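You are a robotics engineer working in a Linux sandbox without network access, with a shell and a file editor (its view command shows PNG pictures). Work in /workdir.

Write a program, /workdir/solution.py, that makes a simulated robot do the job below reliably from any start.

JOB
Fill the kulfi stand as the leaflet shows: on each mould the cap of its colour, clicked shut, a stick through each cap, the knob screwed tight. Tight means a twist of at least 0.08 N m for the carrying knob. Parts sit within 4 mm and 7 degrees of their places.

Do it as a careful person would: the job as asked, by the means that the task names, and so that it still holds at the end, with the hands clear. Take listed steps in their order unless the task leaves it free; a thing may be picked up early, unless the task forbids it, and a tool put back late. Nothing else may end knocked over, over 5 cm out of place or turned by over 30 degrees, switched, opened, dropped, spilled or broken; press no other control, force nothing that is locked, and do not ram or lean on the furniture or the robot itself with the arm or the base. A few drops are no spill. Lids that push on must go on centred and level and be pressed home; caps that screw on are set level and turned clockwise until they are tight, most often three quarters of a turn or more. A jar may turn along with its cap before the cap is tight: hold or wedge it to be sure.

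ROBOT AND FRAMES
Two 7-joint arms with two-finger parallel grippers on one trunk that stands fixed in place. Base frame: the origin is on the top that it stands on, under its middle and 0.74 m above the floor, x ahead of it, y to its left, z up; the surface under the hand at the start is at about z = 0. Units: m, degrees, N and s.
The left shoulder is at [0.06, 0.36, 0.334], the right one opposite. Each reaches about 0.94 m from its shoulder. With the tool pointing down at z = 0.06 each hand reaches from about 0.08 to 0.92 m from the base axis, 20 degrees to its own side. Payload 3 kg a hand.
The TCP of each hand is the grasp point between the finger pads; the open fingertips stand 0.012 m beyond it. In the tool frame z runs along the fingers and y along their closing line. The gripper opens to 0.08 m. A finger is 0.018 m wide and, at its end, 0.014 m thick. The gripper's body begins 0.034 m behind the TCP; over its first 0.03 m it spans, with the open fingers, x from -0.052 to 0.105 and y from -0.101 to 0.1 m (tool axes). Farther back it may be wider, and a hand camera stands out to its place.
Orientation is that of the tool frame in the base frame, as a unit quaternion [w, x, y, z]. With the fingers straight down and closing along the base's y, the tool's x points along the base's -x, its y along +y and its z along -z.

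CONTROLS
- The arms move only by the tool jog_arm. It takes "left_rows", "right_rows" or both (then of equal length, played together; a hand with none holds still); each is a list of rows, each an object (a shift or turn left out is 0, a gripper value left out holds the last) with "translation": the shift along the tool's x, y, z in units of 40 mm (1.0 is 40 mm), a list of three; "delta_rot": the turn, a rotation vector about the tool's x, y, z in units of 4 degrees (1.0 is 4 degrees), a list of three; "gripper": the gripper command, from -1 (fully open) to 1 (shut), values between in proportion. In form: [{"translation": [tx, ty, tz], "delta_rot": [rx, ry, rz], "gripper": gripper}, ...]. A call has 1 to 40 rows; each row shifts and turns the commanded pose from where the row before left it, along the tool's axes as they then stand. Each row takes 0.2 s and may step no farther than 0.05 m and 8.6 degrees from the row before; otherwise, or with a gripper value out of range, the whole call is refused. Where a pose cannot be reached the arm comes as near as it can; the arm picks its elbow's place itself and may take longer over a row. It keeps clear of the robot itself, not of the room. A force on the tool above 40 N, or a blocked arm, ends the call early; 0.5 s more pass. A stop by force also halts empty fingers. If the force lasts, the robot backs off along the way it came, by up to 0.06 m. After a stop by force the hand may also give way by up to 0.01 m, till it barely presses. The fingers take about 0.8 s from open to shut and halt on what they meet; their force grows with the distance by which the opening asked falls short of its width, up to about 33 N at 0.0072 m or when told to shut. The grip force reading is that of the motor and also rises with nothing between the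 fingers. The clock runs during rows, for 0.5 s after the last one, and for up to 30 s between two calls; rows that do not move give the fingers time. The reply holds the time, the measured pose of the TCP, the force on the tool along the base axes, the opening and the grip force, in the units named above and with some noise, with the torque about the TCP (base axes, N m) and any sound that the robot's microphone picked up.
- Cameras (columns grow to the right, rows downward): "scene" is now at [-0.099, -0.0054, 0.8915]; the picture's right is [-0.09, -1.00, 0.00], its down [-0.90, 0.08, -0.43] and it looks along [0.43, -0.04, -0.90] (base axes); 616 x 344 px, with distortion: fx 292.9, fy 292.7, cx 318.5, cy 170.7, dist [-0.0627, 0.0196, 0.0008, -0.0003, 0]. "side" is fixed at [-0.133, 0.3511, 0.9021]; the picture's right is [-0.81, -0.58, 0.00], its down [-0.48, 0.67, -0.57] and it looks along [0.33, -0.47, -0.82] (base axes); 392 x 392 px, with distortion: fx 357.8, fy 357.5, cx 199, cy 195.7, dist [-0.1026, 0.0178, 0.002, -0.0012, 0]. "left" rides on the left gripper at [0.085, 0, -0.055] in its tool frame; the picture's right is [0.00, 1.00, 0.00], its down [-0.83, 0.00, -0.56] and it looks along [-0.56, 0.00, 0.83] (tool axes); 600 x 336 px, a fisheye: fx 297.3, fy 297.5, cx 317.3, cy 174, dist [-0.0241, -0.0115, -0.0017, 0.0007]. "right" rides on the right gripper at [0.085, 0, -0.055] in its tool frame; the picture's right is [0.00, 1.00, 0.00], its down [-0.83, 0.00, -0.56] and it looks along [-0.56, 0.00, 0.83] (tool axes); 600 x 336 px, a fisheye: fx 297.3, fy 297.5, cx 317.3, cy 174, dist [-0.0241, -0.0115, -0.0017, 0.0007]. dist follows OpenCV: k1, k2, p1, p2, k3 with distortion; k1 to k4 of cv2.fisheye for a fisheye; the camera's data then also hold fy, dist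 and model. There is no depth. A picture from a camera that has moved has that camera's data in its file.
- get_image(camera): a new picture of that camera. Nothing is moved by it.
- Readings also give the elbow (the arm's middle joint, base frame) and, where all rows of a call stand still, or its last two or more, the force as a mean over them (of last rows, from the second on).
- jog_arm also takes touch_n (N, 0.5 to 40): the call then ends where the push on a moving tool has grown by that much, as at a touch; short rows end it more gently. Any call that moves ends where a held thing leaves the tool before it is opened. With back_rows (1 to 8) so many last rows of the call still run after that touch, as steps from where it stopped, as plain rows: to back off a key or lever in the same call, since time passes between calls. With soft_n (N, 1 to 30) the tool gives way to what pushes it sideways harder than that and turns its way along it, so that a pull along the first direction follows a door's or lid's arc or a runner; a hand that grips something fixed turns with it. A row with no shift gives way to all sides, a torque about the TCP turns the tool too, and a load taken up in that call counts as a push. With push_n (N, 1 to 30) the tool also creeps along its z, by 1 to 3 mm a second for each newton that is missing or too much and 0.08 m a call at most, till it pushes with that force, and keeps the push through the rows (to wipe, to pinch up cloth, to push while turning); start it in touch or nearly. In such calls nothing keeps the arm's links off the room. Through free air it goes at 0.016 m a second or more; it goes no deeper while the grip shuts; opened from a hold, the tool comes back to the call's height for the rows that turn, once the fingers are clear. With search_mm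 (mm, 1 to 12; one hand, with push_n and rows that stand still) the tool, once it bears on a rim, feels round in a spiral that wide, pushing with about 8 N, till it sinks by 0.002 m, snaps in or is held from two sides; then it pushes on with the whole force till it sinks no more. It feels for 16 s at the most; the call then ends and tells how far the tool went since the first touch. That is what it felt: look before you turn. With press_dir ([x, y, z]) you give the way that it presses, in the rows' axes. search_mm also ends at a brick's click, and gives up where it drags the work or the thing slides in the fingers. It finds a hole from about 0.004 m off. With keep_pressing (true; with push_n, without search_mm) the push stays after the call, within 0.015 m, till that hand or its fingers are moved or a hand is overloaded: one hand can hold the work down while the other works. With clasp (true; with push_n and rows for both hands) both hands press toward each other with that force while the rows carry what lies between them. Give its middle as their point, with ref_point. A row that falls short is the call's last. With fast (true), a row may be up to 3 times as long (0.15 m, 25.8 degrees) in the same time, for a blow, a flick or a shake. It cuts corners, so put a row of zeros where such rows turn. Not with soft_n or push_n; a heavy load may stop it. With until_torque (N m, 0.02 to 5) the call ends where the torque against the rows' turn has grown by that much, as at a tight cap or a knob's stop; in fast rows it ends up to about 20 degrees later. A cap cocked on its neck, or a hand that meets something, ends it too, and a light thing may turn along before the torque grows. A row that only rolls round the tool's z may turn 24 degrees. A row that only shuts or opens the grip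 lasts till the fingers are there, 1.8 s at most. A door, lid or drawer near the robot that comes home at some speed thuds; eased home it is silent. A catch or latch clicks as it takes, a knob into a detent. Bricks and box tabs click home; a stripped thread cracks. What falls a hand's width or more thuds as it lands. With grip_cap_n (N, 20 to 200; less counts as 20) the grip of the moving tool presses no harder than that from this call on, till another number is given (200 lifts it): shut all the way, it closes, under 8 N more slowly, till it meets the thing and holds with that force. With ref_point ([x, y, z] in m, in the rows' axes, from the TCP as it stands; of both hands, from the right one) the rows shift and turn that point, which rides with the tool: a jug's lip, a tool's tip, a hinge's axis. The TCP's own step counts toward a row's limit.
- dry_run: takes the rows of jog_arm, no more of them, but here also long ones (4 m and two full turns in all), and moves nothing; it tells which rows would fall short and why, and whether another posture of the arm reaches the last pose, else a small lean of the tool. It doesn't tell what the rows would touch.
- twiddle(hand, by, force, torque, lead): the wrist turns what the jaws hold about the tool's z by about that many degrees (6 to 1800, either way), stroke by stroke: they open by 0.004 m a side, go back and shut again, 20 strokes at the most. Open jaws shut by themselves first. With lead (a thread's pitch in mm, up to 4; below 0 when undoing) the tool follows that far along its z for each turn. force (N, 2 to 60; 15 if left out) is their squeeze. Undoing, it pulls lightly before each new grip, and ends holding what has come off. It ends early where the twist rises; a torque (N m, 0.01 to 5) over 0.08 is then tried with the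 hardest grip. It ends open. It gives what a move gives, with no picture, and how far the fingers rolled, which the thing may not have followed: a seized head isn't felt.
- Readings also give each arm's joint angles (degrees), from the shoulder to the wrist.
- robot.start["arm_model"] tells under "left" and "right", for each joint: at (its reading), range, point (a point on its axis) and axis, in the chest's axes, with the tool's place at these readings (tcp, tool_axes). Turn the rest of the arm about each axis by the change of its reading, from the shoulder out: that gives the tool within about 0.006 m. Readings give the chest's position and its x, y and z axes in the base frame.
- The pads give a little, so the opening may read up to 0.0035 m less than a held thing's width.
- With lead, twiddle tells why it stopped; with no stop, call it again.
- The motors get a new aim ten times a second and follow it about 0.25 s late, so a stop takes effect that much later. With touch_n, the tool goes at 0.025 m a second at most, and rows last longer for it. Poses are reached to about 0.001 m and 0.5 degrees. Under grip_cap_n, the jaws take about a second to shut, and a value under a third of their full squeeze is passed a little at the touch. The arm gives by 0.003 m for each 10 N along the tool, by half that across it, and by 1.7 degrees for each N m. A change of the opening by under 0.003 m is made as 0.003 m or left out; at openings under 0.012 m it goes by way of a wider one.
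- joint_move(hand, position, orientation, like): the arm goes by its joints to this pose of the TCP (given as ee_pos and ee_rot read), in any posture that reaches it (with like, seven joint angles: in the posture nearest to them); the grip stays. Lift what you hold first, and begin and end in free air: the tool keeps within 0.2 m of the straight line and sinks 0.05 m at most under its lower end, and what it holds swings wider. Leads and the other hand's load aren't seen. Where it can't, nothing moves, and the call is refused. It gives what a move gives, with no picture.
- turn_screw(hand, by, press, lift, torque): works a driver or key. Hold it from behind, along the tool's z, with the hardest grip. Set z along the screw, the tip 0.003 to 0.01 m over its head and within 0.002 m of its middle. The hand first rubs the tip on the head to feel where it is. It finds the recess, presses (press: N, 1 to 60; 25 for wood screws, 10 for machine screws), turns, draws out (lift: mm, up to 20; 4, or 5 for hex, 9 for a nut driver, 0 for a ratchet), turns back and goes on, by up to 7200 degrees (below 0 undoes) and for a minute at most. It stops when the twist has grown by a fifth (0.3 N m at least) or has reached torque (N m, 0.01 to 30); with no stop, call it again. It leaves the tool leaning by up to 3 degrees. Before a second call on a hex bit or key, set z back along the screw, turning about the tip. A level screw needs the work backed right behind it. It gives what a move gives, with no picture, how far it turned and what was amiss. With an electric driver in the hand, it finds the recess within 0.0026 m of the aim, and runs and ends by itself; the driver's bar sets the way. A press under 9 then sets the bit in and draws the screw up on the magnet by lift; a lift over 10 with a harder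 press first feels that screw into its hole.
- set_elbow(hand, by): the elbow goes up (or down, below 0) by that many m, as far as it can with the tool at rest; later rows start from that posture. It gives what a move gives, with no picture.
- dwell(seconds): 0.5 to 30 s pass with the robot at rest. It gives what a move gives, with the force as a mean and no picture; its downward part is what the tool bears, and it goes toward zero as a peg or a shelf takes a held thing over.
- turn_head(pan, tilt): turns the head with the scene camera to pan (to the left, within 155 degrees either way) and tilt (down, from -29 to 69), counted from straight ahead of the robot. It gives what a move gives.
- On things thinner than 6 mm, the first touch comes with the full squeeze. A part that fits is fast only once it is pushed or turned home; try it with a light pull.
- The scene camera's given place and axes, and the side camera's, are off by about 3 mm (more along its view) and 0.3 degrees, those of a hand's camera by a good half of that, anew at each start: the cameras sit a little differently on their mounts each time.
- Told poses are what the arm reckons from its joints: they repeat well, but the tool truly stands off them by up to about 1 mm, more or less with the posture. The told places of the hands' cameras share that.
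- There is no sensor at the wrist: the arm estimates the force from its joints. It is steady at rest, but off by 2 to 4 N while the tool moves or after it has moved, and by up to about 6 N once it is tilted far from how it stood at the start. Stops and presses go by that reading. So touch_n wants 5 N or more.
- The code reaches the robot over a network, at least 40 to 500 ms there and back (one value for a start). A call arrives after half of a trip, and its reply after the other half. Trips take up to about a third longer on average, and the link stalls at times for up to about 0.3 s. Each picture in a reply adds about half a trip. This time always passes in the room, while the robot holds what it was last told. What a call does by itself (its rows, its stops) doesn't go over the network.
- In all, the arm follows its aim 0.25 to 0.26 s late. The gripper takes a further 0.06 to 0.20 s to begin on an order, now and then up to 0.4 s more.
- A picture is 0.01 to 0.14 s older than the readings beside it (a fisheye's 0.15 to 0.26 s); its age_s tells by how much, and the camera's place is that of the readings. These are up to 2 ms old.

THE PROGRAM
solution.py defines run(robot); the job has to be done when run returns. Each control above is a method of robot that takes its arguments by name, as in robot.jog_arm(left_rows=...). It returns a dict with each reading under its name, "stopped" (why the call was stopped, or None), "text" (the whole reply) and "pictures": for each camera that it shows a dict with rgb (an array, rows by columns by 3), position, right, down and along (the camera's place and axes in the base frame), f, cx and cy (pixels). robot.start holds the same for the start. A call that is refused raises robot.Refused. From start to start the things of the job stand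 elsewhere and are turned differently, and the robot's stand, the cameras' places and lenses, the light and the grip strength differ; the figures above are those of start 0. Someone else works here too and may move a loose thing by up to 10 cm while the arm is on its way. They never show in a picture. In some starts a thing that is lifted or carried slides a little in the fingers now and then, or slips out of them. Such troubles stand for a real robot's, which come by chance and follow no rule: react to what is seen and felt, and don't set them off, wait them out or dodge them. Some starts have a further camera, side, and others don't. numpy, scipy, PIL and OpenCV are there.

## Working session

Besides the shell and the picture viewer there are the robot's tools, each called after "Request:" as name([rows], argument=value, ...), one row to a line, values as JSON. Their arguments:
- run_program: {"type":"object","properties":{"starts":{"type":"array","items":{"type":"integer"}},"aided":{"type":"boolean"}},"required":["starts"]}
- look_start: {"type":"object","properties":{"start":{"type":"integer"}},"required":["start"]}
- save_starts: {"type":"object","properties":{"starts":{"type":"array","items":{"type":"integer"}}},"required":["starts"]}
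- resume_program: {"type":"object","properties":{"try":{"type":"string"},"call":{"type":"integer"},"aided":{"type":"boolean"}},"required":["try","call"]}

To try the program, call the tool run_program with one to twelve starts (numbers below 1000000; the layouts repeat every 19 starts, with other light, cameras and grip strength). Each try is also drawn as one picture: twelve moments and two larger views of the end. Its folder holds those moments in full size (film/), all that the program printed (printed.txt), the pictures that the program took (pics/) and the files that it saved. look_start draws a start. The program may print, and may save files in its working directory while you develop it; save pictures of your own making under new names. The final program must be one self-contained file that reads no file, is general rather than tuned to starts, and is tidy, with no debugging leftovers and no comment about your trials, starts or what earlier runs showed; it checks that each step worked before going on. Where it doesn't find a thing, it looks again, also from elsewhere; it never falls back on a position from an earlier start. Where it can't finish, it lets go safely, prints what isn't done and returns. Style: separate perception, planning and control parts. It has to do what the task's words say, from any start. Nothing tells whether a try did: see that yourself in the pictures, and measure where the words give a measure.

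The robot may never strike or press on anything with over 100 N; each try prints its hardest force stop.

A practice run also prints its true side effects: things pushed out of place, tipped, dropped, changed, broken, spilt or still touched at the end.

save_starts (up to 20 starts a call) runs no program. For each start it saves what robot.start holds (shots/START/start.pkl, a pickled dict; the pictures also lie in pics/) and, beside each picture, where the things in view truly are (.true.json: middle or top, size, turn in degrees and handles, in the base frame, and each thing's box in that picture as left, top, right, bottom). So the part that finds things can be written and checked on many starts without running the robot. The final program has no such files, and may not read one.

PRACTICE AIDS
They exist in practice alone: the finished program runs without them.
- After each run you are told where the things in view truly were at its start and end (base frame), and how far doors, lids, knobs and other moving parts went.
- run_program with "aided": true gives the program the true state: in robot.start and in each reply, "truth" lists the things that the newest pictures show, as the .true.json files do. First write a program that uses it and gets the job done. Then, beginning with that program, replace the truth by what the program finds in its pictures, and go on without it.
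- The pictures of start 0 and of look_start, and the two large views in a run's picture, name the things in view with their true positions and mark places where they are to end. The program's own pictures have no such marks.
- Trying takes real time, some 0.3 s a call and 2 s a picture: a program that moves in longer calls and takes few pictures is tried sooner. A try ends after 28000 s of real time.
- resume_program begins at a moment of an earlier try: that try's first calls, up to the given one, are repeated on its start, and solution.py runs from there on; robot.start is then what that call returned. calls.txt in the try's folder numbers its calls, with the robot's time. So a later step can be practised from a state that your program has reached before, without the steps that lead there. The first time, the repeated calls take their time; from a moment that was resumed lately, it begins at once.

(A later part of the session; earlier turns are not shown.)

```bash
cd /workdir; ls; wc -l src/*; cat dev/build.sh; cat src/a_model.py
```

```text
dev
pics
runs
shots
solution.py
src
start0
  104 src/a_model.py
  244 src/b_vision.py
  387 src/c_scene.py
  486 src/d_planning.py
  152 src/e_control.py
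  351 src/f_job.py
 1724 total
#!/bin/bash
# usage: build.sh [extra dev files]   (no args: clean final build)
cd /workdir; cat src/[a-z]_*.py "$@" > solution.py; python3 -c "import ast;ast.parse(open('solution.py').read())"
"""Fills the kulfi stand as its leaflet shows: moulds, caps, knob, sticks.

The parts of this file: the model of the things, perception, planning, control, and the job.
Lengths are in metres and angles in degrees; places are in the base frame unless told otherwise.
"""
from contextlib import suppress
from dataclasses import dataclass, replace

import cv2
import numpy as np
from scipy.optimize import linear_sum_assignment
from scipy.spatial.transform import Rotation

# ======================================================================================
# Model: the things of the job and the hand
# ======================================================================================

HANDS = ("left", "right")
UP = np.array([0.0, 0.0, 1.0])
FINGERTIP = 0.012  # how far the fingers reach beyond the TCP
FINGER_WIDTH = 0.018

# The leaflet's view from above, counter-clockwise from the ring at the front.
COLOURS = ("yellow", "green", "pink", "white", "purple")


@dataclass(frozen=True)
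class Shape:
    """A round solid, as (height, radius) pairs measured from its foot."""
    outline: tuple            # its outer profile, from the bottom up
    circles: tuple            # the rims and colour borders that show in a picture
    flanks: tuple = ()        # the pieces of the outline whose sides show as straight edges
    bore: tuple = (1.0, 0.0)  # hollow from this height up, within this radius

    @property
    def height(self):
        return self.outline[-1][0]

    @property
    def radius(self):
        return max(r for _, r in self.outline)


MOULD = Shape(outline=((0.0, 0.0125), (0.051, 0.0188), (0.071, 0.021), (0.088, 0.021)),
              circles=((0.088, 0.021), (0.071, 0.021), (0.051, 0.0188), (0.0, 0.0125)),
              flanks=(0, 1, 2), bore=(0.075, 0.0203))
CAP = Shape(outline=((0.0, 0.025), (0.013, 0.025), (0.0131, 0.008), (0.023, 0.008)),
            circles=((0.0, 0.025), (0.013, 0.025), (0.023, 0.008), (0.0131, 0.008), (0.021, 0.0035)),
            flanks=(0, 2), bore=(0.0, 0.0))
KNOB = Shape(outline=((0.0, 0.0075), (0.0179, 0.0075), (0.018, 0.016), (0.030, 0.016)),
             circles=((0.0, 0.0075), (0.018, 0.016), (0.030, 0.016)), flanks=(0, 2))
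STICK = Shape(outline=((0.0, 0.003), (0.14, 0.003)), circles=((0.0, 0.003), (0.14, 0.003)), flanks=(0,))
STICK_SIDES = replace(STICK, circles=())
STICK_BEVEL = 0.001
HOLDER = Shape(outline=((0.0, 0.01), (0.029, 0.01)), circles=((0.0, 0.01), (0.029, 0.01)), flanks=(0,))
DISC = Shape(outline=((0.0, 0.092), (0.009, 0.092)), circles=((0.0, 0.092), (0.009, 0.092)))
RING = Shape(outline=((0.046, 0.0214), (0.054, 0.0214)),
             circles=((0.046, 0.0214), (0.054, 0.0214), (0.046, 0.0178)), bore=(0.0, 0.0178))
CUP = Shape(outline=((0.009, 0.016), (0.017, 0.016)), circles=((0.017, 0.016), (0.017, 0.0137)), bore=(0.0, 0.0137))
POST = Shape(outline=((0.009, 0.006), (0.135, 0.006), (0.1351, 0.003), (0.147, 0.003)),
             circles=((0.135, 0.006), (0.147, 0.003)), flanks=(0, 2))
RING_CIRCLE = 0.064
TRAY_SIZE = np.array([0.315, 0.296])
TRAY_FLOOR, TRAY_RIM = 0.004, 0.012
LEAFLET_WIDTH = 0.44


@dataclass(frozen=True, eq=False)
class Kind:
    """What the parts of one kind share. Heights are measured from the part's foot."""
    name: str
    shape: Shape
    rim: tuple        # (height, radius) of the circle by which it is found from above
    patch: tuple      # (height, radius) of a circle on which it shows its colour
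    tints: dict       # by colour: log(red / green) and log(yellow / blue), against the fingers' grey
    lightness: tuple  # the least and the most, as the log of its ratio to the fingers' grey
    grasp: float      # where the TCP is when it is held
    width: float      # what the jaws read when they hold it
    opening: float    # how far the jaws open round it
    seat: float       # how high its foot stands above the table when it is home
    short: float      # how far short of that it may rest when it has just been set on
    ledges: tuple     # the heights above the table of the rims that its foot must pass, from the top down


MOULDS = Kind("mould", MOULD, rim=(0.088, 0.021), patch=(0.088, 0.008), lightness=(-0.4, 1.0),
              tints={"yellow": (0.18, 0.88), "green": (-0.11, 0.40), "pink": (0.30, 0.10),
                     "white": (0.07, 0.15), "purple": (0.28, -0.20)},
              grasp=0.079, width=0.0422, opening=0.064, seat=0.012, short=0.003, ledges=(0.054, 0.017))
CAPS = Kind("cap", CAP, rim=(0.013, 0.025), patch=(0.013, 0.017), lightness=(-0.6, 1.0),
            tints={"yellow": (0.23, 1.25), "green": (-0.52, 0.32), "pink": (0.59, 0.08),
                   "white": (0.03, 0.05), "purple": (0.43, -0.42)},
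            grasp=0.0145, width=0.0496, opening=0.068, seat=0.090, short=0.005, ledges=(0.100,))
KNOBS = Kind("knob", KNOB, rim=(0.028, 0.016), patch=(0.030, 0.008), lightness=(-3.0, -0.6),
             tints={"black": (0.0, 0.0)},
             grasp=0.0245, width=0.0322, opening=0.054, seat=0.135, short=0.009, ledges=(0.147,))
STICKS = Kind("stick", STICK, rim=(0.029, 0.01), patch=(0.1, 0.0), lightness=(-0.8, 1.0),
              tints={"bamboo": (0.2, 0.5)},
              grasp=0.131, width=0.0055, opening=0.028, seat=0.016, short=0.006, ledges=(0.113,))
KINDS = (MOULDS, CAPS, KNOBS, STICKS)
BELOW = {CAPS: MOULDS, STICKS: CAPS}

# The job's steps in the leaflet's order: a kind of part, and the colour of its place.
STEPS = ([(MOULDS, colour) for colour in COLOURS] + [(CAPS, colour) for colour in COLOURS] + [(KNOBS, "black")]
         + [(STICKS, colour) for colour in COLOURS])
```

```bash
cd /workdir; cat src/b_vision.py
```

```text
def unit(v):
    return v / np.maximum(np.linalg.norm(v, axis=-1, keepdims=True), 1e-12)


@dataclass
class Body:
    """A shape at a place: its foot and the direction of its axis."""
    shape: Shape
    foot: np.ndarray
    axis: np.ndarray

    def at(self, height):
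        return self.foot + height * self.axis

    def moved(self, motion):
        rot, shift = motion
        return Body(self.shape, rot @ self.foot + shift, rot @ self.axis)

    def contains(self, points, skin=0.0004):
        """Whether the points lie inside the solid by more than the skin."""
        rel = points - self.foot
        height = rel @ self.axis
        radius = np.sqrt(np.maximum((rel ** 2).sum(-1) - height ** 2, 0.0))
        heights, radii = zip(*self.shape.outline)
        hollow = (height > self.shape.bore[0]) & (radius < self.shape.bore[1] + skin)
        return ((height > heights[0] + skin) & (height < heights[-1] - skin)
                & (radius < np.interp(height, heights, radii) - skin) & ~hollow)

    def contour(self, eye, spacing):
        """Points on the body's edges as seen from the eye, and the edges' directions there."""
        rel = eye - self.foot
        eye_height = rel @ self.axis
        sideways = rel - eye_height * self.axis
        front = unit(sideways + 1e-9)
        side = np.cross(self.axis, front)
        points, tangents = [], []
        for height, radius in self.shape.circles:
            count = int(np.clip(2 * np.pi * radius / spacing, 10, 120))
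            angle = np.linspace(0, 2 * np.pi, count, endpoint=False)[:, None]
            points.append(self.at(height) + radius * (np.cos(angle) * front + np.sin(angle) * side))
            tangents.append(np.cos(angle) * side - np.sin(angle) * front)
        for i in self.shape.flanks:
            (low, low_radius), (high, high_radius) = self.shape.outline[i:i + 2]
            slope = (high_radius - low_radius) / (high - low)
            cos = (low_radius + slope * (eye_height - low)) / max(np.linalg.norm(sideways), 1e-6)
            if abs(cos) >= 1:
                continue
            for sin in (-np.sqrt(1 - cos ** 2), np.sqrt(1 - cos ** 2)):
                out = cos * front + sin * side
                start, end = self.at(low) + low_radius * out, self.at(high) + high_radius * out
                seen_length = np.linalg.norm(np.cross(end - start, unit(eye - (start + end) / 2)))
                count = max(int(seen_length / spacing), 1)
                points.append(start + (end - start) * ((np.arange(count) + 0.5) / count)[:, None])
                tangents.append(np.tile(unit(end - start), (count, 1)))
        return np.vstack(points), np.vstack(tangents)


# ======================================================================================
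# Perception: pictures, edges, and the fitting of bodies to them
# ======================================================================================

CAMERA_MOUNT = np.array([0.085, 0.0, -0.055])
CAMERA_AXES = np.array([[0.0, 1.0, 0.0], [-0.8269, 0.0, -0.5624], [-0.5624, 0.0, 0.8269]])
# One finger's corners (x, y beyond the pad's face, z) and the straight edges of its pad, tool axes.
FINGER_CORNERS = np.array([[x, y, z] for x in (-0.0105, 0.0105) for y, z in
                           ((0.0, 0.012), (0.0145, 0.012), (0.0, -0.007), (0.034, -0.022), (0.012, -0.034),
                            (0.034, -0.034))])
PAD_EDGES = np.array([[(0.0088, 0.002, 0.01035), (0.0088, 0.00862, 0.01035)],
                      [(0.0088, 0.00962, 0.00885), (0.0088, 0.00962, -0.00419)],
                      [(0.0068, 0.00761, -0.00569), (-0.0068, 0.00761, -0.00569)],
                      [(-0.0088, 0.002, -0.00467), (-0.0088, 0.00762, -0.00467)]])
STILL = (np.eye(3), np.zeros(3))
TRIALS = np.random.default_rng(0).standard_normal((1200, 6))


class View:
    """A picture of a hand camera, with the place it was taken from."""

    def __init__(self, picture, tcp, opening, mount):
        self.rgb = np.asarray(picture["rgb"], np.float32)
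        self.axes = np.array([picture["right"], picture["down"], picture["along"]], float)
        self.focal = np.array([picture["f"], picture["fy"]], float)
        self.centre = np.array([picture["cx"], picture["cy"]], float)
        self.distortion = np.array(picture["dist"], float)
        self.tcp = np.array(tcp, float)
        self.tool = self.axes.T @ CAMERA_AXES
        self.eye = self.tcp + self.tool @ mount
        self.opening = opening
        smooth = cv2.GaussianBlur(self.rgb, (0, 0), 0.7)
        self.gradient = [cv2.Scharr(smooth, cv2.CV_32F, dx, 1 - dx) / 32 for dx in (1, 0)]
        grain = np.median(np.linalg.norm(self.gradient[0], axis=2))
        self.faint = 1.2 + 1.5 * grain
        self.free = self._free_pixels()

    def _free_pixels(self):
        """Where the picture shows the room: inside the lens's circle and beside the fingers."""
        free = np.zeros(self.rgb.shape[:2], np.uint8)
        cv2.circle(free, tuple(int(c) for c in self.centre), int(self.focal[0]), 1, -1)
        free[:2], free[-2:], free[:, :2], free[:, -2:] = 0, 0, 0, 0
        for side in (-1, 1):
            corners = (FINGER_CORNERS + [0, self.opening / 2, 0]) * [1, side, 1]
            outline = self.project(self.tcp + corners @ self.tool.T)
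            cv2.fillConvexPoly(free, cv2.convexHull(np.round(outline).astype(np.int32)), 0)
        return free.astype(bool)

    def project(self, points):
        local = (points - self.eye) @ self.axes.T
        off_axis = np.hypot(local[..., 0], local[..., 1]) + 1e-12
        angle = np.arctan2(off_axis, local[..., 2])
        bent = angle * np.polyval([*self.distortion[::-1], 1.0], np.minimum(angle, 1.3) ** 2)
        return local[..., :2] * (bent / off_axis)[..., None] * self.focal + self.centre

    def rays(self, pixels):
        flat = (pixels - self.centre) / self.focal
        bent = np.linalg.norm(flat, axis=-1) + 1e-12
        angle = bent
        for _ in range(4):
            angle = bent / np.polyval([*self.distortion[::-1], 1.0], angle ** 2)
        return np.concatenate([flat * (np.sin(angle) / bent)[..., None], np.cos(angle)[..., None]], -1) @ self.axes

    def on_plane(self, pixels, height):
        rays = self.rays(pixels)
        return self.eye + rays * ((height - self.eye[2]) / np.minimum(rays[..., 2], -1e-3))[..., None]

    def shows(self, points, bodies=()):
        """Which of the points are in the picture and hidden neither by a finger nor by a body."""
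        column, row = np.round(self.project(points)).astype(int).T
        seen = self.free[np.clip(row, 0, self.free.shape[0] - 1), np.clip(column, 0, self.free.shape[1] - 1)]
        towards = unit(self.eye - points)
        for body in bodies:
            reach = np.hypot(body.shape.height / 2, body.shape.radius)
            middle = body.at(body.shape.height / 2) - points
            along = (middle * towards).sum(1)
            near = seen & (along > -reach) & (np.linalg.norm(np.cross(middle, towards), axis=1) < reach)
            if near.any():
                steps = np.maximum(along[near, None] + np.arange(-reach, reach, 0.0012), 0.0)
                seen[near] = ~body.contains(points[near, None] + steps[..., None] * towards[near, None]).any(1)
        return seen

    def sample(self, image, pixels):
        pixels = pixels.astype(np.float32)
        return cv2.remap(image, pixels[..., 0], pixels[..., 1], cv2.INTER_LINEAR)

    def tints(self, pixels):
        """The colours at the pixels against the fingers' grey: two log ratios of the channels, and the lightness."""
        fingers = np.array([[0.0088, side * (self.opening / 2 + 0.012), z]
                            for side in (-1, 1) for z in (-0.002, 0.002, 0.005, 0.008)])
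        grey = np.median(self.sample(self.rgb, self.project(self.tcp + fingers @ self.tool.T)[None])[0], 0)
        red, green, blue = np.moveaxis(np.log((self.sample(self.rgb, pixels) + 5) / (grey + 5)), -1, 0)
        return np.stack([red - green, (red + green) / 2 - blue, (red + green + blue) / 3], -1)

    def edges_across(self, pixels, normals, reach, keep=6):
        """The offsets (px) along each normal at which an edge crosses it, and how clear each is (0 to 1)."""
        offsets = np.arange(-reach - 1, reach + 1.01, 0.5)
        along = normals[:, ::-1] * [1, -1]
        line = pixels[:, None] + offsets[:, None] * normals[:, None]
        gx, gy = (sum(self.sample(g, line + k * along[:, None]) for k in (-1, 0, 1)) / 3 for g in self.gradient)
        across = np.linalg.norm(gx * normals[:, None, :1] + gy * normals[:, None, 1:], axis=2)
        lengthwise = np.linalg.norm(gx * along[:, None, :1] + gy * along[:, None, 1:], axis=2)
        smooth = across[:, :-2] + 2 * across[:, 1:-1] + across[:, 2:]
        before, here, after = smooth[:, :-2], smooth[:, 1:-1], smooth[:, 2:]
        strength = np.maximum(across - 1.5 * lengthwise, 0)[:, 2:-2] * ((here > before) & (here >= after))
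        place = offsets[2:-2] + 0.25 * (before - after) / np.minimum(before - 2 * here + after, -1e-6)
        best = np.argsort(-strength, axis=1)[:, :keep]
        strength = np.take_along_axis(strength, best, 1)
        return np.take_along_axis(place, best, 1), strength ** 2 / (strength ** 2 + self.faint ** 2)


def visible_contour(view, bodies, others=()):
    """The edge points of the bodies that the view shows, with the edges' directions."""
    spacing = 3.5 * np.linalg.norm(bodies[0].at(bodies[0].shape.height / 2) - view.eye) / view.focal[0]
    points, tangents = (np.vstack(part) for part in zip(*(body.contour(view.eye, spacing) for body in bodies)))
    seen = view.shows(points, [*bodies, *others])
    return points[seen], tangents[seen]


def image_normals(view, points, tangents):
    pixels = view.project(points)
    along = unit(view.project(points + 1e-5 * tangents) - pixels)
    return pixels, along[:, ::-1] * [1, -1]


def fit_motion(view, contour, pivot, frame, spread, reach):
    """The rigid motion that lays a contour onto the picture's edges, and the share of it that they bear out.

    contour(motion) gives points and directions. spread tells how far the motion is expected to go: three
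    shifts along the frame's axes (m) and three turns about them through the pivot (degrees). The search
    begins reach pixels wide and narrows down.
    """
    scale = np.r_[spread[:3], np.radians(spread[3:])]
    state, motion, support = np.zeros(6), STILL, 0.0
    widths = [w for w in (3.0, 1.6, 0.9) if w <= reach / 3.5] + [0.6, 0.6]
    for width in widths:
        points, tangents = contour(motion)
        if len(points) < 12:
            return motion, 0.0
        pixels, normals = image_normals(view, points, tangents)
        pull = np.stack([((view.project(points + 1e-5 * axis) - pixels) * normals).sum(1) / 1e-5
                         for axis in np.eye(3)], 1)
        lever = points - (motion[0] @ pivot + motion[1])
        jacobian = np.hstack([pull @ frame, np.cross(lever, pull) @ frame]) * scale
        offsets, clarity = view.edges_across(pixels, normals, reach)
        weight = 60.0 / len(points)
        step = np.zeros(6)
        if width > 0.6:
            stiffness = jacobian.T @ jacobian / len(points) / (0.4 * reach) ** 2 + np.eye(6) / 1.5 ** 2
            trials = np.vstack([step, TRIALS @ np.linalg.cholesky(np.linalg.inv(stiffness)).T * (scale > 0)])
            miss = ((trials @ jacobian.T)[..., None] - offsets).astype(np.float32) / width
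            score = (clarity * np.maximum(1 - miss ** 2 / 6, 0) ** 3).max(2).sum(1)
            step = trials[np.argmax(weight * score - 0.5 * ((state + trials) ** 2).sum(1))]
        for _ in range(4):
            miss = offsets - (jacobian @ step)[:, None]
            match = clarity * np.exp(-0.5 * (miss / width) ** 2)
            miss = np.take_along_axis(miss, match.argmax(1)[:, None], 1)[:, 0]
            trust = match.max(1) * weight / width ** 2
            step = step + np.linalg.solve(jacobian.T @ (jacobian * trust[:, None]) + np.eye(6),
                                          jacobian.T @ (trust * miss) - state - step)
        state = state + step
        rot = Rotation.from_rotvec(frame @ (state * scale)[3:]).as_matrix()
        motion = rot, pivot + frame @ (state * scale)[:3] - rot @ pivot
        support, reach = match.max(1).mean(), max(2.5 * width, 2.0)
    return motion, support


def fit_bodies(view, bodies, spread, reach, others=(), pivot=None, frame=np.eye(3)):
    """Fits bodies that move as one; gives their motion and the share of their contour that is borne out."""
    def contour(motion):
        return visible_contour(view, [body.moved(motion) for body in bodies], others)

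    return fit_motion(view, contour, bodies[0].foot if pivot is None else pivot, frame, np.array(spread), reach)


def find_mount(view):
    """Where the camera truly sits in the tool's axes, from where the finger pads show; and the fit's support."""
    share = np.linspace(0, 1, 10)[:, None, None]
    pad = (PAD_EDGES[:, 0] + share * (PAD_EDGES[:, 1] - PAD_EDGES[:, 0])).reshape(-1, 3) + [0, view.opening / 2, 0]
    along = np.tile(unit(PAD_EDGES[:, 1] - PAD_EDGES[:, 0]), (10, 1))
    points = view.tcp + np.vstack([pad, pad * [1, -1, 1]]) @ view.tool.T
    tangents = np.vstack([along, along * [1, -1, 1]]) @ view.tool.T
    (_, shift), support = fit_motion(view, lambda motion: (points + motion[1], tangents), view.tcp, view.tool,
                                     np.array([0.002, 0.002, 0.002, 0, 0, 0]), 20)
    return (view.eye - shift - view.tcp) @ view.tool, support
```

```bash
cd /workdir; cat src/c_scene.py
```

```text
# ======================================================================================
# Perception: finding the stand and the parts, and keeping track of them
# ======================================================================================

CELL = 0.002
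LEAST_SCORE = 0.27
LEAST_SUPPORT = 0.19
SURE_SUPPORT = 0.26
# Where a held part is looked for: how far down the fingers (m), give or take so much (m), and how many pixels wide.
SLIDES = ((0.0, 0.001, 8), (0.0, 0.004, 30), (0.009, 0.003, 20), (0.017, 0.003, 20))
WORK_MIDDLE = np.array([0.38, 0.0])
GRID = np.stack(np.meshgrid(np.arange(0.04, 0.62, CELL), np.arange(-0.72, 0.72, CELL), indexing="ij"), -1)


def upright(shape, place, height=0.0):
    return Body(shape, np.array([place[0], place[1], height]), UP)


def heading(angle):
    return np.stack([np.cos(np.radians(angle)), np.sin(np.radians(angle))], -1)


def circle(centre, radius, count=16):
    return centre + radius * np.c_[heading(np.arange(count) * 360 / count), np.zeros(count)]


def grid_in(view, height):
    """Where the grid's cells show in the view at this height, and how much the view counts for each."""
    points = np.concatenate([GRID, np.full(GRID.shape[:2] + (1,), height)], -1)
    pixels = view.project(points)
    steepness = unit(view.eye - points)[..., 2]
    return pixels, ((view.sample(view.free.astype(np.float32), pixels) > 0.99) * steepness ** 4).astype(np.float32)


def edges_on_grid(view, height, directions):
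    """For each direction, how clearly the view shows a level edge across it in each cell; and the cells' weights."""
    pixels, weight = grid_in(view, height)
    flat = view.sample(cv2.GaussianBlur(view.rgb, (0, 0), 0.8), pixels)
    gx, gy = (cv2.Scharr(flat, cv2.CV_32F, dy, 1 - dy) / 32 for dy in (0, 1))
    xx, xy, yy = (gx * gx).sum(2), (gx * gy).sum(2), (gy * gy).sum(2)
    edges = []
    for cos, sin in directions.astype(np.float32):
        across = np.maximum(xx * cos * cos + 2 * xy * cos * sin + yy * sin * sin, 0)
        edge = np.maximum(np.sqrt(across) - 1.5 * np.sqrt(np.maximum(xx + yy - across, 0)), 0) ** 2
        edges.append(np.float32(edge / (edge + (1.5 * view.faint) ** 2)))
    return np.array(edges), weight


def rim_votes(views, height, radius):
    """For each cell of the grid, how well the views bear out a level circle round it (0 to 1)."""
    votes, weights = np.zeros((2, *GRID.shape[:2]), np.float32)
    directions = heading(np.arange(0, 180, 12))
    for view in views:
        edges, weight = edges_on_grid(view, height, directions)
        own = np.zeros((*GRID.shape[:2], 2), np.float32)
        for edge, (cos, sin) in zip(edges, directions):
            for step in (radius / CELL, -radius / CELL):
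                shift = np.array([[1, 0, step * sin], [0, 1, step * cos]])
                own += cv2.warpAffine(np.dstack([weight * edge, weight]), shift, edge.shape[::-1]) / 30
        votes += cv2.dilate(own[..., 0], np.ones((3, 3)))
        weights += own[..., 1]
    return votes / (weights + 0.2)


def stick_votes(views):
    """For each cell of the grid, how well the views bear out a thin, yellowish, upright rod on it (0 to 1)."""
    votes, weights = np.zeros((2, *GRID.shape[:2]), np.float32)
    for view in views:
        yellow = cv2.GaussianBlur(view.rgb @ np.float32([1, 1, -2]), (0, 0), 1.0)
        ridge = cv2.morphologyEx(yellow, cv2.MORPH_TOPHAT, cv2.getStructuringElement(cv2.MORPH_ELLIPSE, (17, 17)))
        ridge = ridge ** 2 / (ridge ** 2 + 20 ** 2)
        for height in np.linspace(0.05, 0.135, 6):
            pixels, weight = grid_in(view, height)
            votes += weight * view.sample(ridge, pixels) / 6
            weights += weight / 6
    return votes / (weights + 0.2)


def peaks(votes, least, apart, count):
    """The best places on the grid, with their votes."""
    votes, found = cv2.GaussianBlur(votes, (0, 0), 0.8), []
    while len(found) < count and votes.max() > least:
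        place = GRID[np.unravel_index(votes.argmax(), votes.shape)]
        found.append((place, float(votes.max())))
        votes = votes * (np.linalg.norm(GRID - place, axis=2) > apart)
    return found


@dataclass
class Stand:
    """The kulfi stand: its centre on the table, and the direction from there to the yellow mould's ring."""
    centre: np.ndarray
    angle: float

    def bearing(self, colour):
        return self.angle + 72 * COLOURS.index(colour)

    def place(self, colour):
        """The middle of that colour's ring; for any other colour, the post."""
        return self.centre + RING_CIRCLE * heading(self.bearing(colour)) if colour in COLOURS else self.centre

    def bodies(self):
        return ([upright(DISC, self.centre), upright(POST, self.centre)]
                + [upright(shape, self.place(colour)) for colour in COLOURS for shape in (RING, CUP)])

    def moved(self, motion):
        rot, shift = motion
        return Stand(rot[:2, :2] @ self.centre + shift[:2], self.angle + np.degrees(np.arctan2(rot[1, 0], rot[0, 0])))


@dataclass
class Tray:
    centre: np.ndarray
    angle: float

    def beyond_rim(self, points):
        """How far outside the rim the points are, seen from above; below zero inside it."""
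        local = (points[..., :2] - self.centre) @ heading(self.angle + np.array([0, 90])).T
        return (np.abs(local) - TRAY_SIZE / 2).max(-1)


@dataclass(eq=False)
class Part:
    """A part that is still to be fitted, where it was last seen."""
    kind: Kind
    colour: str
    body: Body

    def bodies(self):
        return [self.body] + [Body(HOLDER, self.body.foot, UP)] * (self.kind is STICKS)


def find_stand(views):
    """The stand, with the ring nearest to the robot taken for the front one; None if the views don't show it."""
    discs = peaks(rim_votes(views, DISC.height, DISC.radius) * (GRID[..., 0] > 0.15), 0.45, 0.1, 1)
    if not discs:
        return None
    centre, angles = discs[0][0], np.arange(144.0, 216.0)
    cells = np.round((centre + RING_CIRCLE * heading(angles[:, None] + 72 * np.arange(5)) - GRID[0, 0]) / CELL)
    rims = [(RING.height, RING.radius)] + [(kind.seat + kind.rim[0], kind.rim[1]) for kind in (MOULDS, CAPS)]
    votes = cv2.GaussianBlur(np.max([rim_votes(views, *rim) for rim in rims], 0), (0, 0), 1.5)
    return Stand(centre, angles[cv2.remap(votes, *np.float32(cells.T[::-1]), cv2.INTER_LINEAR).sum(0).argmax()])


def find_trays(views):
    """The two trays, or those of them that the views show."""
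    seen = [edges_on_grid(view, TRAY_RIM, np.eye(2)) for view in views]
    edges = sum(edge * weight for edge, weight in seen) / (sum(weight for _, weight in seen) + 0.1)
    edges, angles = [cv2.blur(edge, (3, 3)) for edge in edges], np.arange(-24.0, 24.1, 1.5)
    middle, votes = int(TRAY_SIZE.max() / CELL * 0.75), []
    for angle in angles:
        axes, vote = heading(angle + np.array([0, 90])), 0
        for i, edge in enumerate(edges):
            sides = (np.array([-0.5, 0.5])[:, None, None] * TRAY_SIZE[i] * axes[i]
                     + np.linspace(-0.45, 0.45, 100)[:, None] * TRAY_SIZE[1 - i] * axes[1 - i])
            kernel = np.zeros((2 * middle + 1, 2 * middle + 1), np.float32)
            np.add.at(kernel, tuple(np.round(sides.reshape(-1, 2) / CELL).astype(int).T + middle), 1 / 400)
            vote = vote + cv2.filter2D(edge, -1, kernel, borderType=cv2.BORDER_CONSTANT)
        votes.append(vote)
    best = np.argmax(votes, 0)
    return [Tray(place, angles[best[tuple(np.round((place - GRID[0, 0]) / CELL).astype(int))]])
            for place, _ in peaks(np.max(votes, 0), 0.55, TRAY_SIZE.min(), 2)]


def find_leaflet(views):
    """The middle of the line on which the leaflet's white stands on the table; None if the views don't show it."""
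    white, weights = np.zeros((2, *GRID.shape[:2]), np.float32)
    for view in views:
        pixels, weight = grid_in(view, 0.0)
        lightness = view.tints(pixels)[..., 2]
        if weight.any():
            white += weight * np.clip((lightness - np.percentile(lightness[weight > 0], 70)) / 0.3, 0, 1)
            weights += weight
    strip = cv2.blur(white / (weights + 0.01), (round(LEAFLET_WIDTH / CELL), 5))
    found = peaks((np.roll(strip, -3, 0) - np.roll(strip, 3, 0)) * (GRID[..., 0] > 0.44), 0.3, 0.1, 1)
    return found[0][0] if found else None


def patch_of(kind, body):
    """Points at which a part shows its colour."""
    if kind is STICKS:
        return body.at(np.linspace(0.05, 0.13, 9)[:, None])
    return circle(body.at(kind.patch[0]), kind.patch[1])


def colour_likeness(view, kind, points):
    """How like each of the kind's colours the view is at the points (0 to 1)."""
    *tint, lightness = np.median(view.tints(view.project(points)[None])[0], 0)
    tints = np.array(list(kind.tints.values()))
    depth = np.linalg.norm(tints, axis=1)
    miss = np.linalg.norm(tints - tint, axis=1) / (0.09 + 0.27 * depth)
    off = np.maximum(kind.lightness[0] - 0.7 * depth - lightness, lightness - kind.lightness[1]).clip(0) / 0.2
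    return np.exp(-0.5 * (miss ** 2 + off ** 2))


def find_parts(views, kind, colours, known):
    """The upright parts of a kind and of these colours that the views show, beside the known bodies."""
    votes = rim_votes(views, TRAY_FLOOR - 0.001 + kind.rim[0], kind.rim[1])
    if kind is STICKS:
        votes = np.sqrt(votes * stick_votes(views))
    votes = votes * (GRID[..., 0] < 0.53)
    for body in known:
        votes = votes * (np.linalg.norm(GRID - body.foot[:2], axis=2) > body.shape.radius + kind.rim[1] - 0.005)
    bodies, scores = [], []
    for place, vote in peaks(votes, 0.3, 1.5 * kind.rim[1], 20):
        bodies.append(upright(kind.shape, place, TRAY_FLOOR))
        patch = patch_of(kind, bodies[-1])
        weights = np.array([view.shows(patch, known).all() * unit(view.eye - patch[0])[2] ** 4 for view in views])
        likeness = np.array([colour_likeness(view, kind, patch) for view in views])
        likeness = np.exp(weights @ np.log(likeness + 0.05) / (weights.sum() + 1e-6)) * (weights.sum() > 0.1)
        scores.append(vote * likeness[[list(kind.tints).index(colour) for colour in colours]])
    scores = np.reshape(scores, (len(bodies), len(colours)))
    return [Part(kind, colours[j], bodies[i]) for i, j in zip(*linear_sum_assignment(-scores))
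            if scores[i, j] > LEAST_SCORE]


class Scene:
    """Where the stand and the loose parts were last seen, and what is on the stand."""

    def __init__(self):
        self.leaflet = None
        self.stand = None
        self.trays = []
        self.loose = []
        self.empty_holders = []
        self.fitted = []  # the steps whose parts are on the stand

    def standing(self, shape, place):
        """A body of the shape that stands at the place, on a tray or on the table."""
        return upright(shape, place, TRAY_FLOOR * any(tray.beyond_rim(place) < 0 for tray in self.trays))

    def home(self, kind, colour):
        return upright(kind.shape, self.stand.place(colour), kind.seat)

    def receiver(self, kind, colour):
        """The body that is to take a part, where that can be seen on its own."""
        if kind is KNOBS:
            return upright(POST, self.stand.centre)
        return self.home(BELOW[kind], colour) if kind in BELOW else None

    def assembly(self):
        return self.stand.bodies() + [self.home(*step) for step in self.fitted] if self.stand else []

    def loose_bodies(self, without=None):
        return [body for part in self.loose if part is not without for body in part.bodies()]

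    def candidates(self, kind, colour):
        return [part for part in self.loose if part.kind is kind and (kind is STICKS or part.colour == colour)]

    def lacks(self, kind, colour):
        """Whether fewer such parts are known to be loose than are still to be fitted."""
        wanted = [step for step in STEPS if step not in self.fitted and step[0] is kind
                  and (kind is STICKS or step[1] == colour)]
        return len(self.candidates(kind, colour)) < len(wanted)

    def free_places(self, kind, without=None):
        """A few places at which a part of the kind can be stood: in the empty holders, or else well apart on the trays."""
        others = self.assembly() + self.loose_bodies(without)
        if kind is STICKS:
            return [holder.foot for holder in self.empty_holders
                    if all(np.linalg.norm((body.foot - holder.foot)[:2]) > 0.015 for body in others)]
        spots = GRID[::5, ::5]
        room = np.min([np.linalg.norm(spots - body.at(body.shape.height / 2)[:2], axis=2) - body.shape.radius
                       for body in others + self.empty_holders], 0, initial=0.11)
        on_tray = np.any([tray.beyond_rim(spots) < -0.045 for tray in self.trays], 0)
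        votes = (room > 0.055) * on_tray * (1 + 5 * room - np.linalg.norm((spots - WORK_MIDDLE) * [2, 1], axis=2))
        return [np.r_[place, TRAY_FLOOR] for place, _ in peaks(np.kron(votes, np.ones((5, 5))), 0.1, 0.09, 6)]

    def take_up(self, part):
        self.loose.remove(part)
        self.empty_holders += part.bodies()[1:]

    def take_survey(self, views):
        """Finds the stand and all loose parts anew."""
        if self.leaflet is None:
            self.leaflet = find_leaflet(views)
        stand = find_stand(views)
        if stand and self.stand:
            stand.angle += 72 * round((self.stand.angle - stand.angle) / 72)
        self.stand, self.trays, self.loose = stand or self.stand, max(find_trays(views), self.trays, key=len), []
        for kind in (CAPS, MOULDS, STICKS, KNOBS):
            colours = [colour if colour in kind.tints else next(iter(kind.tints))
                       for step_kind, colour in STEPS if step_kind is kind and (kind, colour) not in self.fitted]
            if colours:
                self.loose += find_parts(views, kind, colours, self.assembly() + self.loose_bodies())
        for part in self.loose:
            part.body = self.standing(part.kind.shape, part.body.foot)

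    def track_part(self, view, part):
        """Sharpens a loose part's place; tells whether it is still there."""
        others = self.assembly() + self.loose_bodies(without=part)
        motion, support = fit_bodies(view, part.bodies(), [0.003, 0.003, 0.0, 0, 0, 0], 10, others)
        body = part.body.moved(motion)
        patch = patch_of(part.kind, body)
        patch = patch[view.shows(patch, others)]
        if support < (SURE_SUPPORT if part.kind is STICKS else LEAST_SUPPORT) or not len(patch):
            return False
        likeness = colour_likeness(view, part.kind, patch)[list(part.kind.tints).index(part.colour)]
        if likeness < 0.25 and not (part.kind is KNOBS and support > 0.35):  # the knob's gloss can hide its black
            return False
        part.body = body
        return True

    def track_stand(self, view, held=()):
        """Sharpens the stand's place; tells whether it is still there."""
        motion, support = fit_bodies(view, self.assembly(), [0.003, 0.003, 0, 0, 0, 3.0], 10,
                                     [*held, *self.loose_bodies()])
        if support >= LEAST_SUPPORT:
            self.stand = self.stand.moved(motion)
        return support >= LEAST_SUPPORT

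    def locate(self, view, body, held=()):
        """Where a body of the assembly truly is, and the fit's support."""
        others = [other for other in self.assembly()
                  if other.shape is not body.shape or np.linalg.norm(other.foot - body.foot) > 0.01]
        motion, support = fit_bodies(view, [body], [0.001, 0.001, 0, 0, 0, 0], 6, [*held, *others])
        return body.moved(motion), support

    def check_home(self, view, kind, colour, short=0.0):
        """Notes and tells whether the view shows that part in its home, or at most that far short of it."""
        self.fitted = [step for step in self.fitted if step != (kind, colour)]
        found = self.track_stand(view) and any(
            self.locate(view, self.home(kind, colour).moved((np.eye(3), lift * UP)))[1] >= SURE_SUPPORT
            for lift in np.arange(0.0, short + 0.001, 0.002))
        self.fitted += [(kind, colour)] * found
        return found


def stick_tip(view, body):
    """A ray to the lower end of a held stick, where its hue ends or its shade takes a step; None if it shows no end."""
    level = body.at((view.eye - body.foot) @ body.axis)
    line = level + STICK.radius * unit(view.eye - level) - body.axis / np.linspace(1 / 0.096, 1 / 0.6, 560)[:, None]
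    colours = np.log(view.sample(view.rgb, view.project(line)[None])[0] + 8)
    change = colours - np.median(colours[:200], 0)
    shade = change.mean(1, keepdims=True)
    steps = shade[:, 0] - np.cumsum(np.gradient(cv2.GaussianBlur(shade, (0, 0), 4)[:, 0]).clip(-0.004, 0.004))
    unlike = np.hypot(np.linalg.norm(change - shade, axis=1) / 0.13, (steps - np.median(steps[:200])) / 0.22)
    end = np.cumsum(1 - np.minimum(unlike, 2)).argmax()
    return unit(line[end] - view.eye) if 110 < end < len(line) - 20 else None


def stick_slide(view, body):
    """The motion by which a held stick has slid along the fingers, as the rim of its upper end shows it."""
    around = np.r_[-50:51:10, 130:231:10]
    rim = body.at(STICK.height - STICK_BEVEL) + STICK.radius * heading(around) @ view.tool[:, :2].T
    tangents = heading(around + 90) @ view.tool[:, :2].T
    fits = []
    for drop, slide, reach in SLIDES:
        lower = -drop * body.axis
        (rot, shift), support = fit_motion(view, lambda motion: (rim + lower + motion[1], tangents), view.tcp,
                                           view.tool, np.array([0, 0.0002, slide, 0, 0, 0]), reach)
        fits.append((support - 0.15 * bool(fits), support, (rot, shift + lower)))
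    _, support, motion = max(fits, key=lambda fit: fit[0])
    return motion if support > 0.4 else STILL


def track_held_stick(view, body):
    """As track_held, for a stick: its sides give its lean across the picture, and its two ends the rest."""
    tcp, tool = view.tcp, view.tool
    motion, support = fit_bodies(view, [replace(body, shape=STICK_SIDES)], [0, 0.0004, 0, 0.5, 0, 0], 8, [], tcp, tool)
    body = body.moved(motion)
    body = body.moved(stick_slide(view, body))
    ray = stick_tip(view, body)
    if support < LEAST_SUPPORT or ray is None:
        return None
    pivot = body.at((tcp - body.foot) @ body.axis)
    length = np.linalg.norm(pivot - body.foot)
    eye = view.eye - (STICK.radius - STICK_BEVEL) * tool[:, 0]
    nearest = eye + ray * ((pivot - eye) @ ray)
    foot = nearest + ray * np.sqrt(max(length ** 2 - ((nearest - pivot) ** 2).sum(), 0))
    return Body(STICK, foot, unit(pivot - foot))


def track_held(view, body):
    """Where a part now sits between the fingers, having been where body says; None if it can't be made out."""
    if body.shape is STICK:
        return track_held_stick(view, body)
    fits = []
    for drop, slide, reach in SLIDES:
        lower = replace(body, foot=body.at(-drop))
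        motion, support = fit_bodies(view, [lower], [slide, 0.0004, slide, 0.2, 1200 * slide, 0], reach,
                                     pivot=view.tcp, frame=view.tool)
        fits.append((support - 0.04 * bool(fits), support, lower.moved(motion)))
    _, support, body = max(fits, key=lambda fit: fit[0])
    return body if support >= LEAST_SUPPORT else None
```

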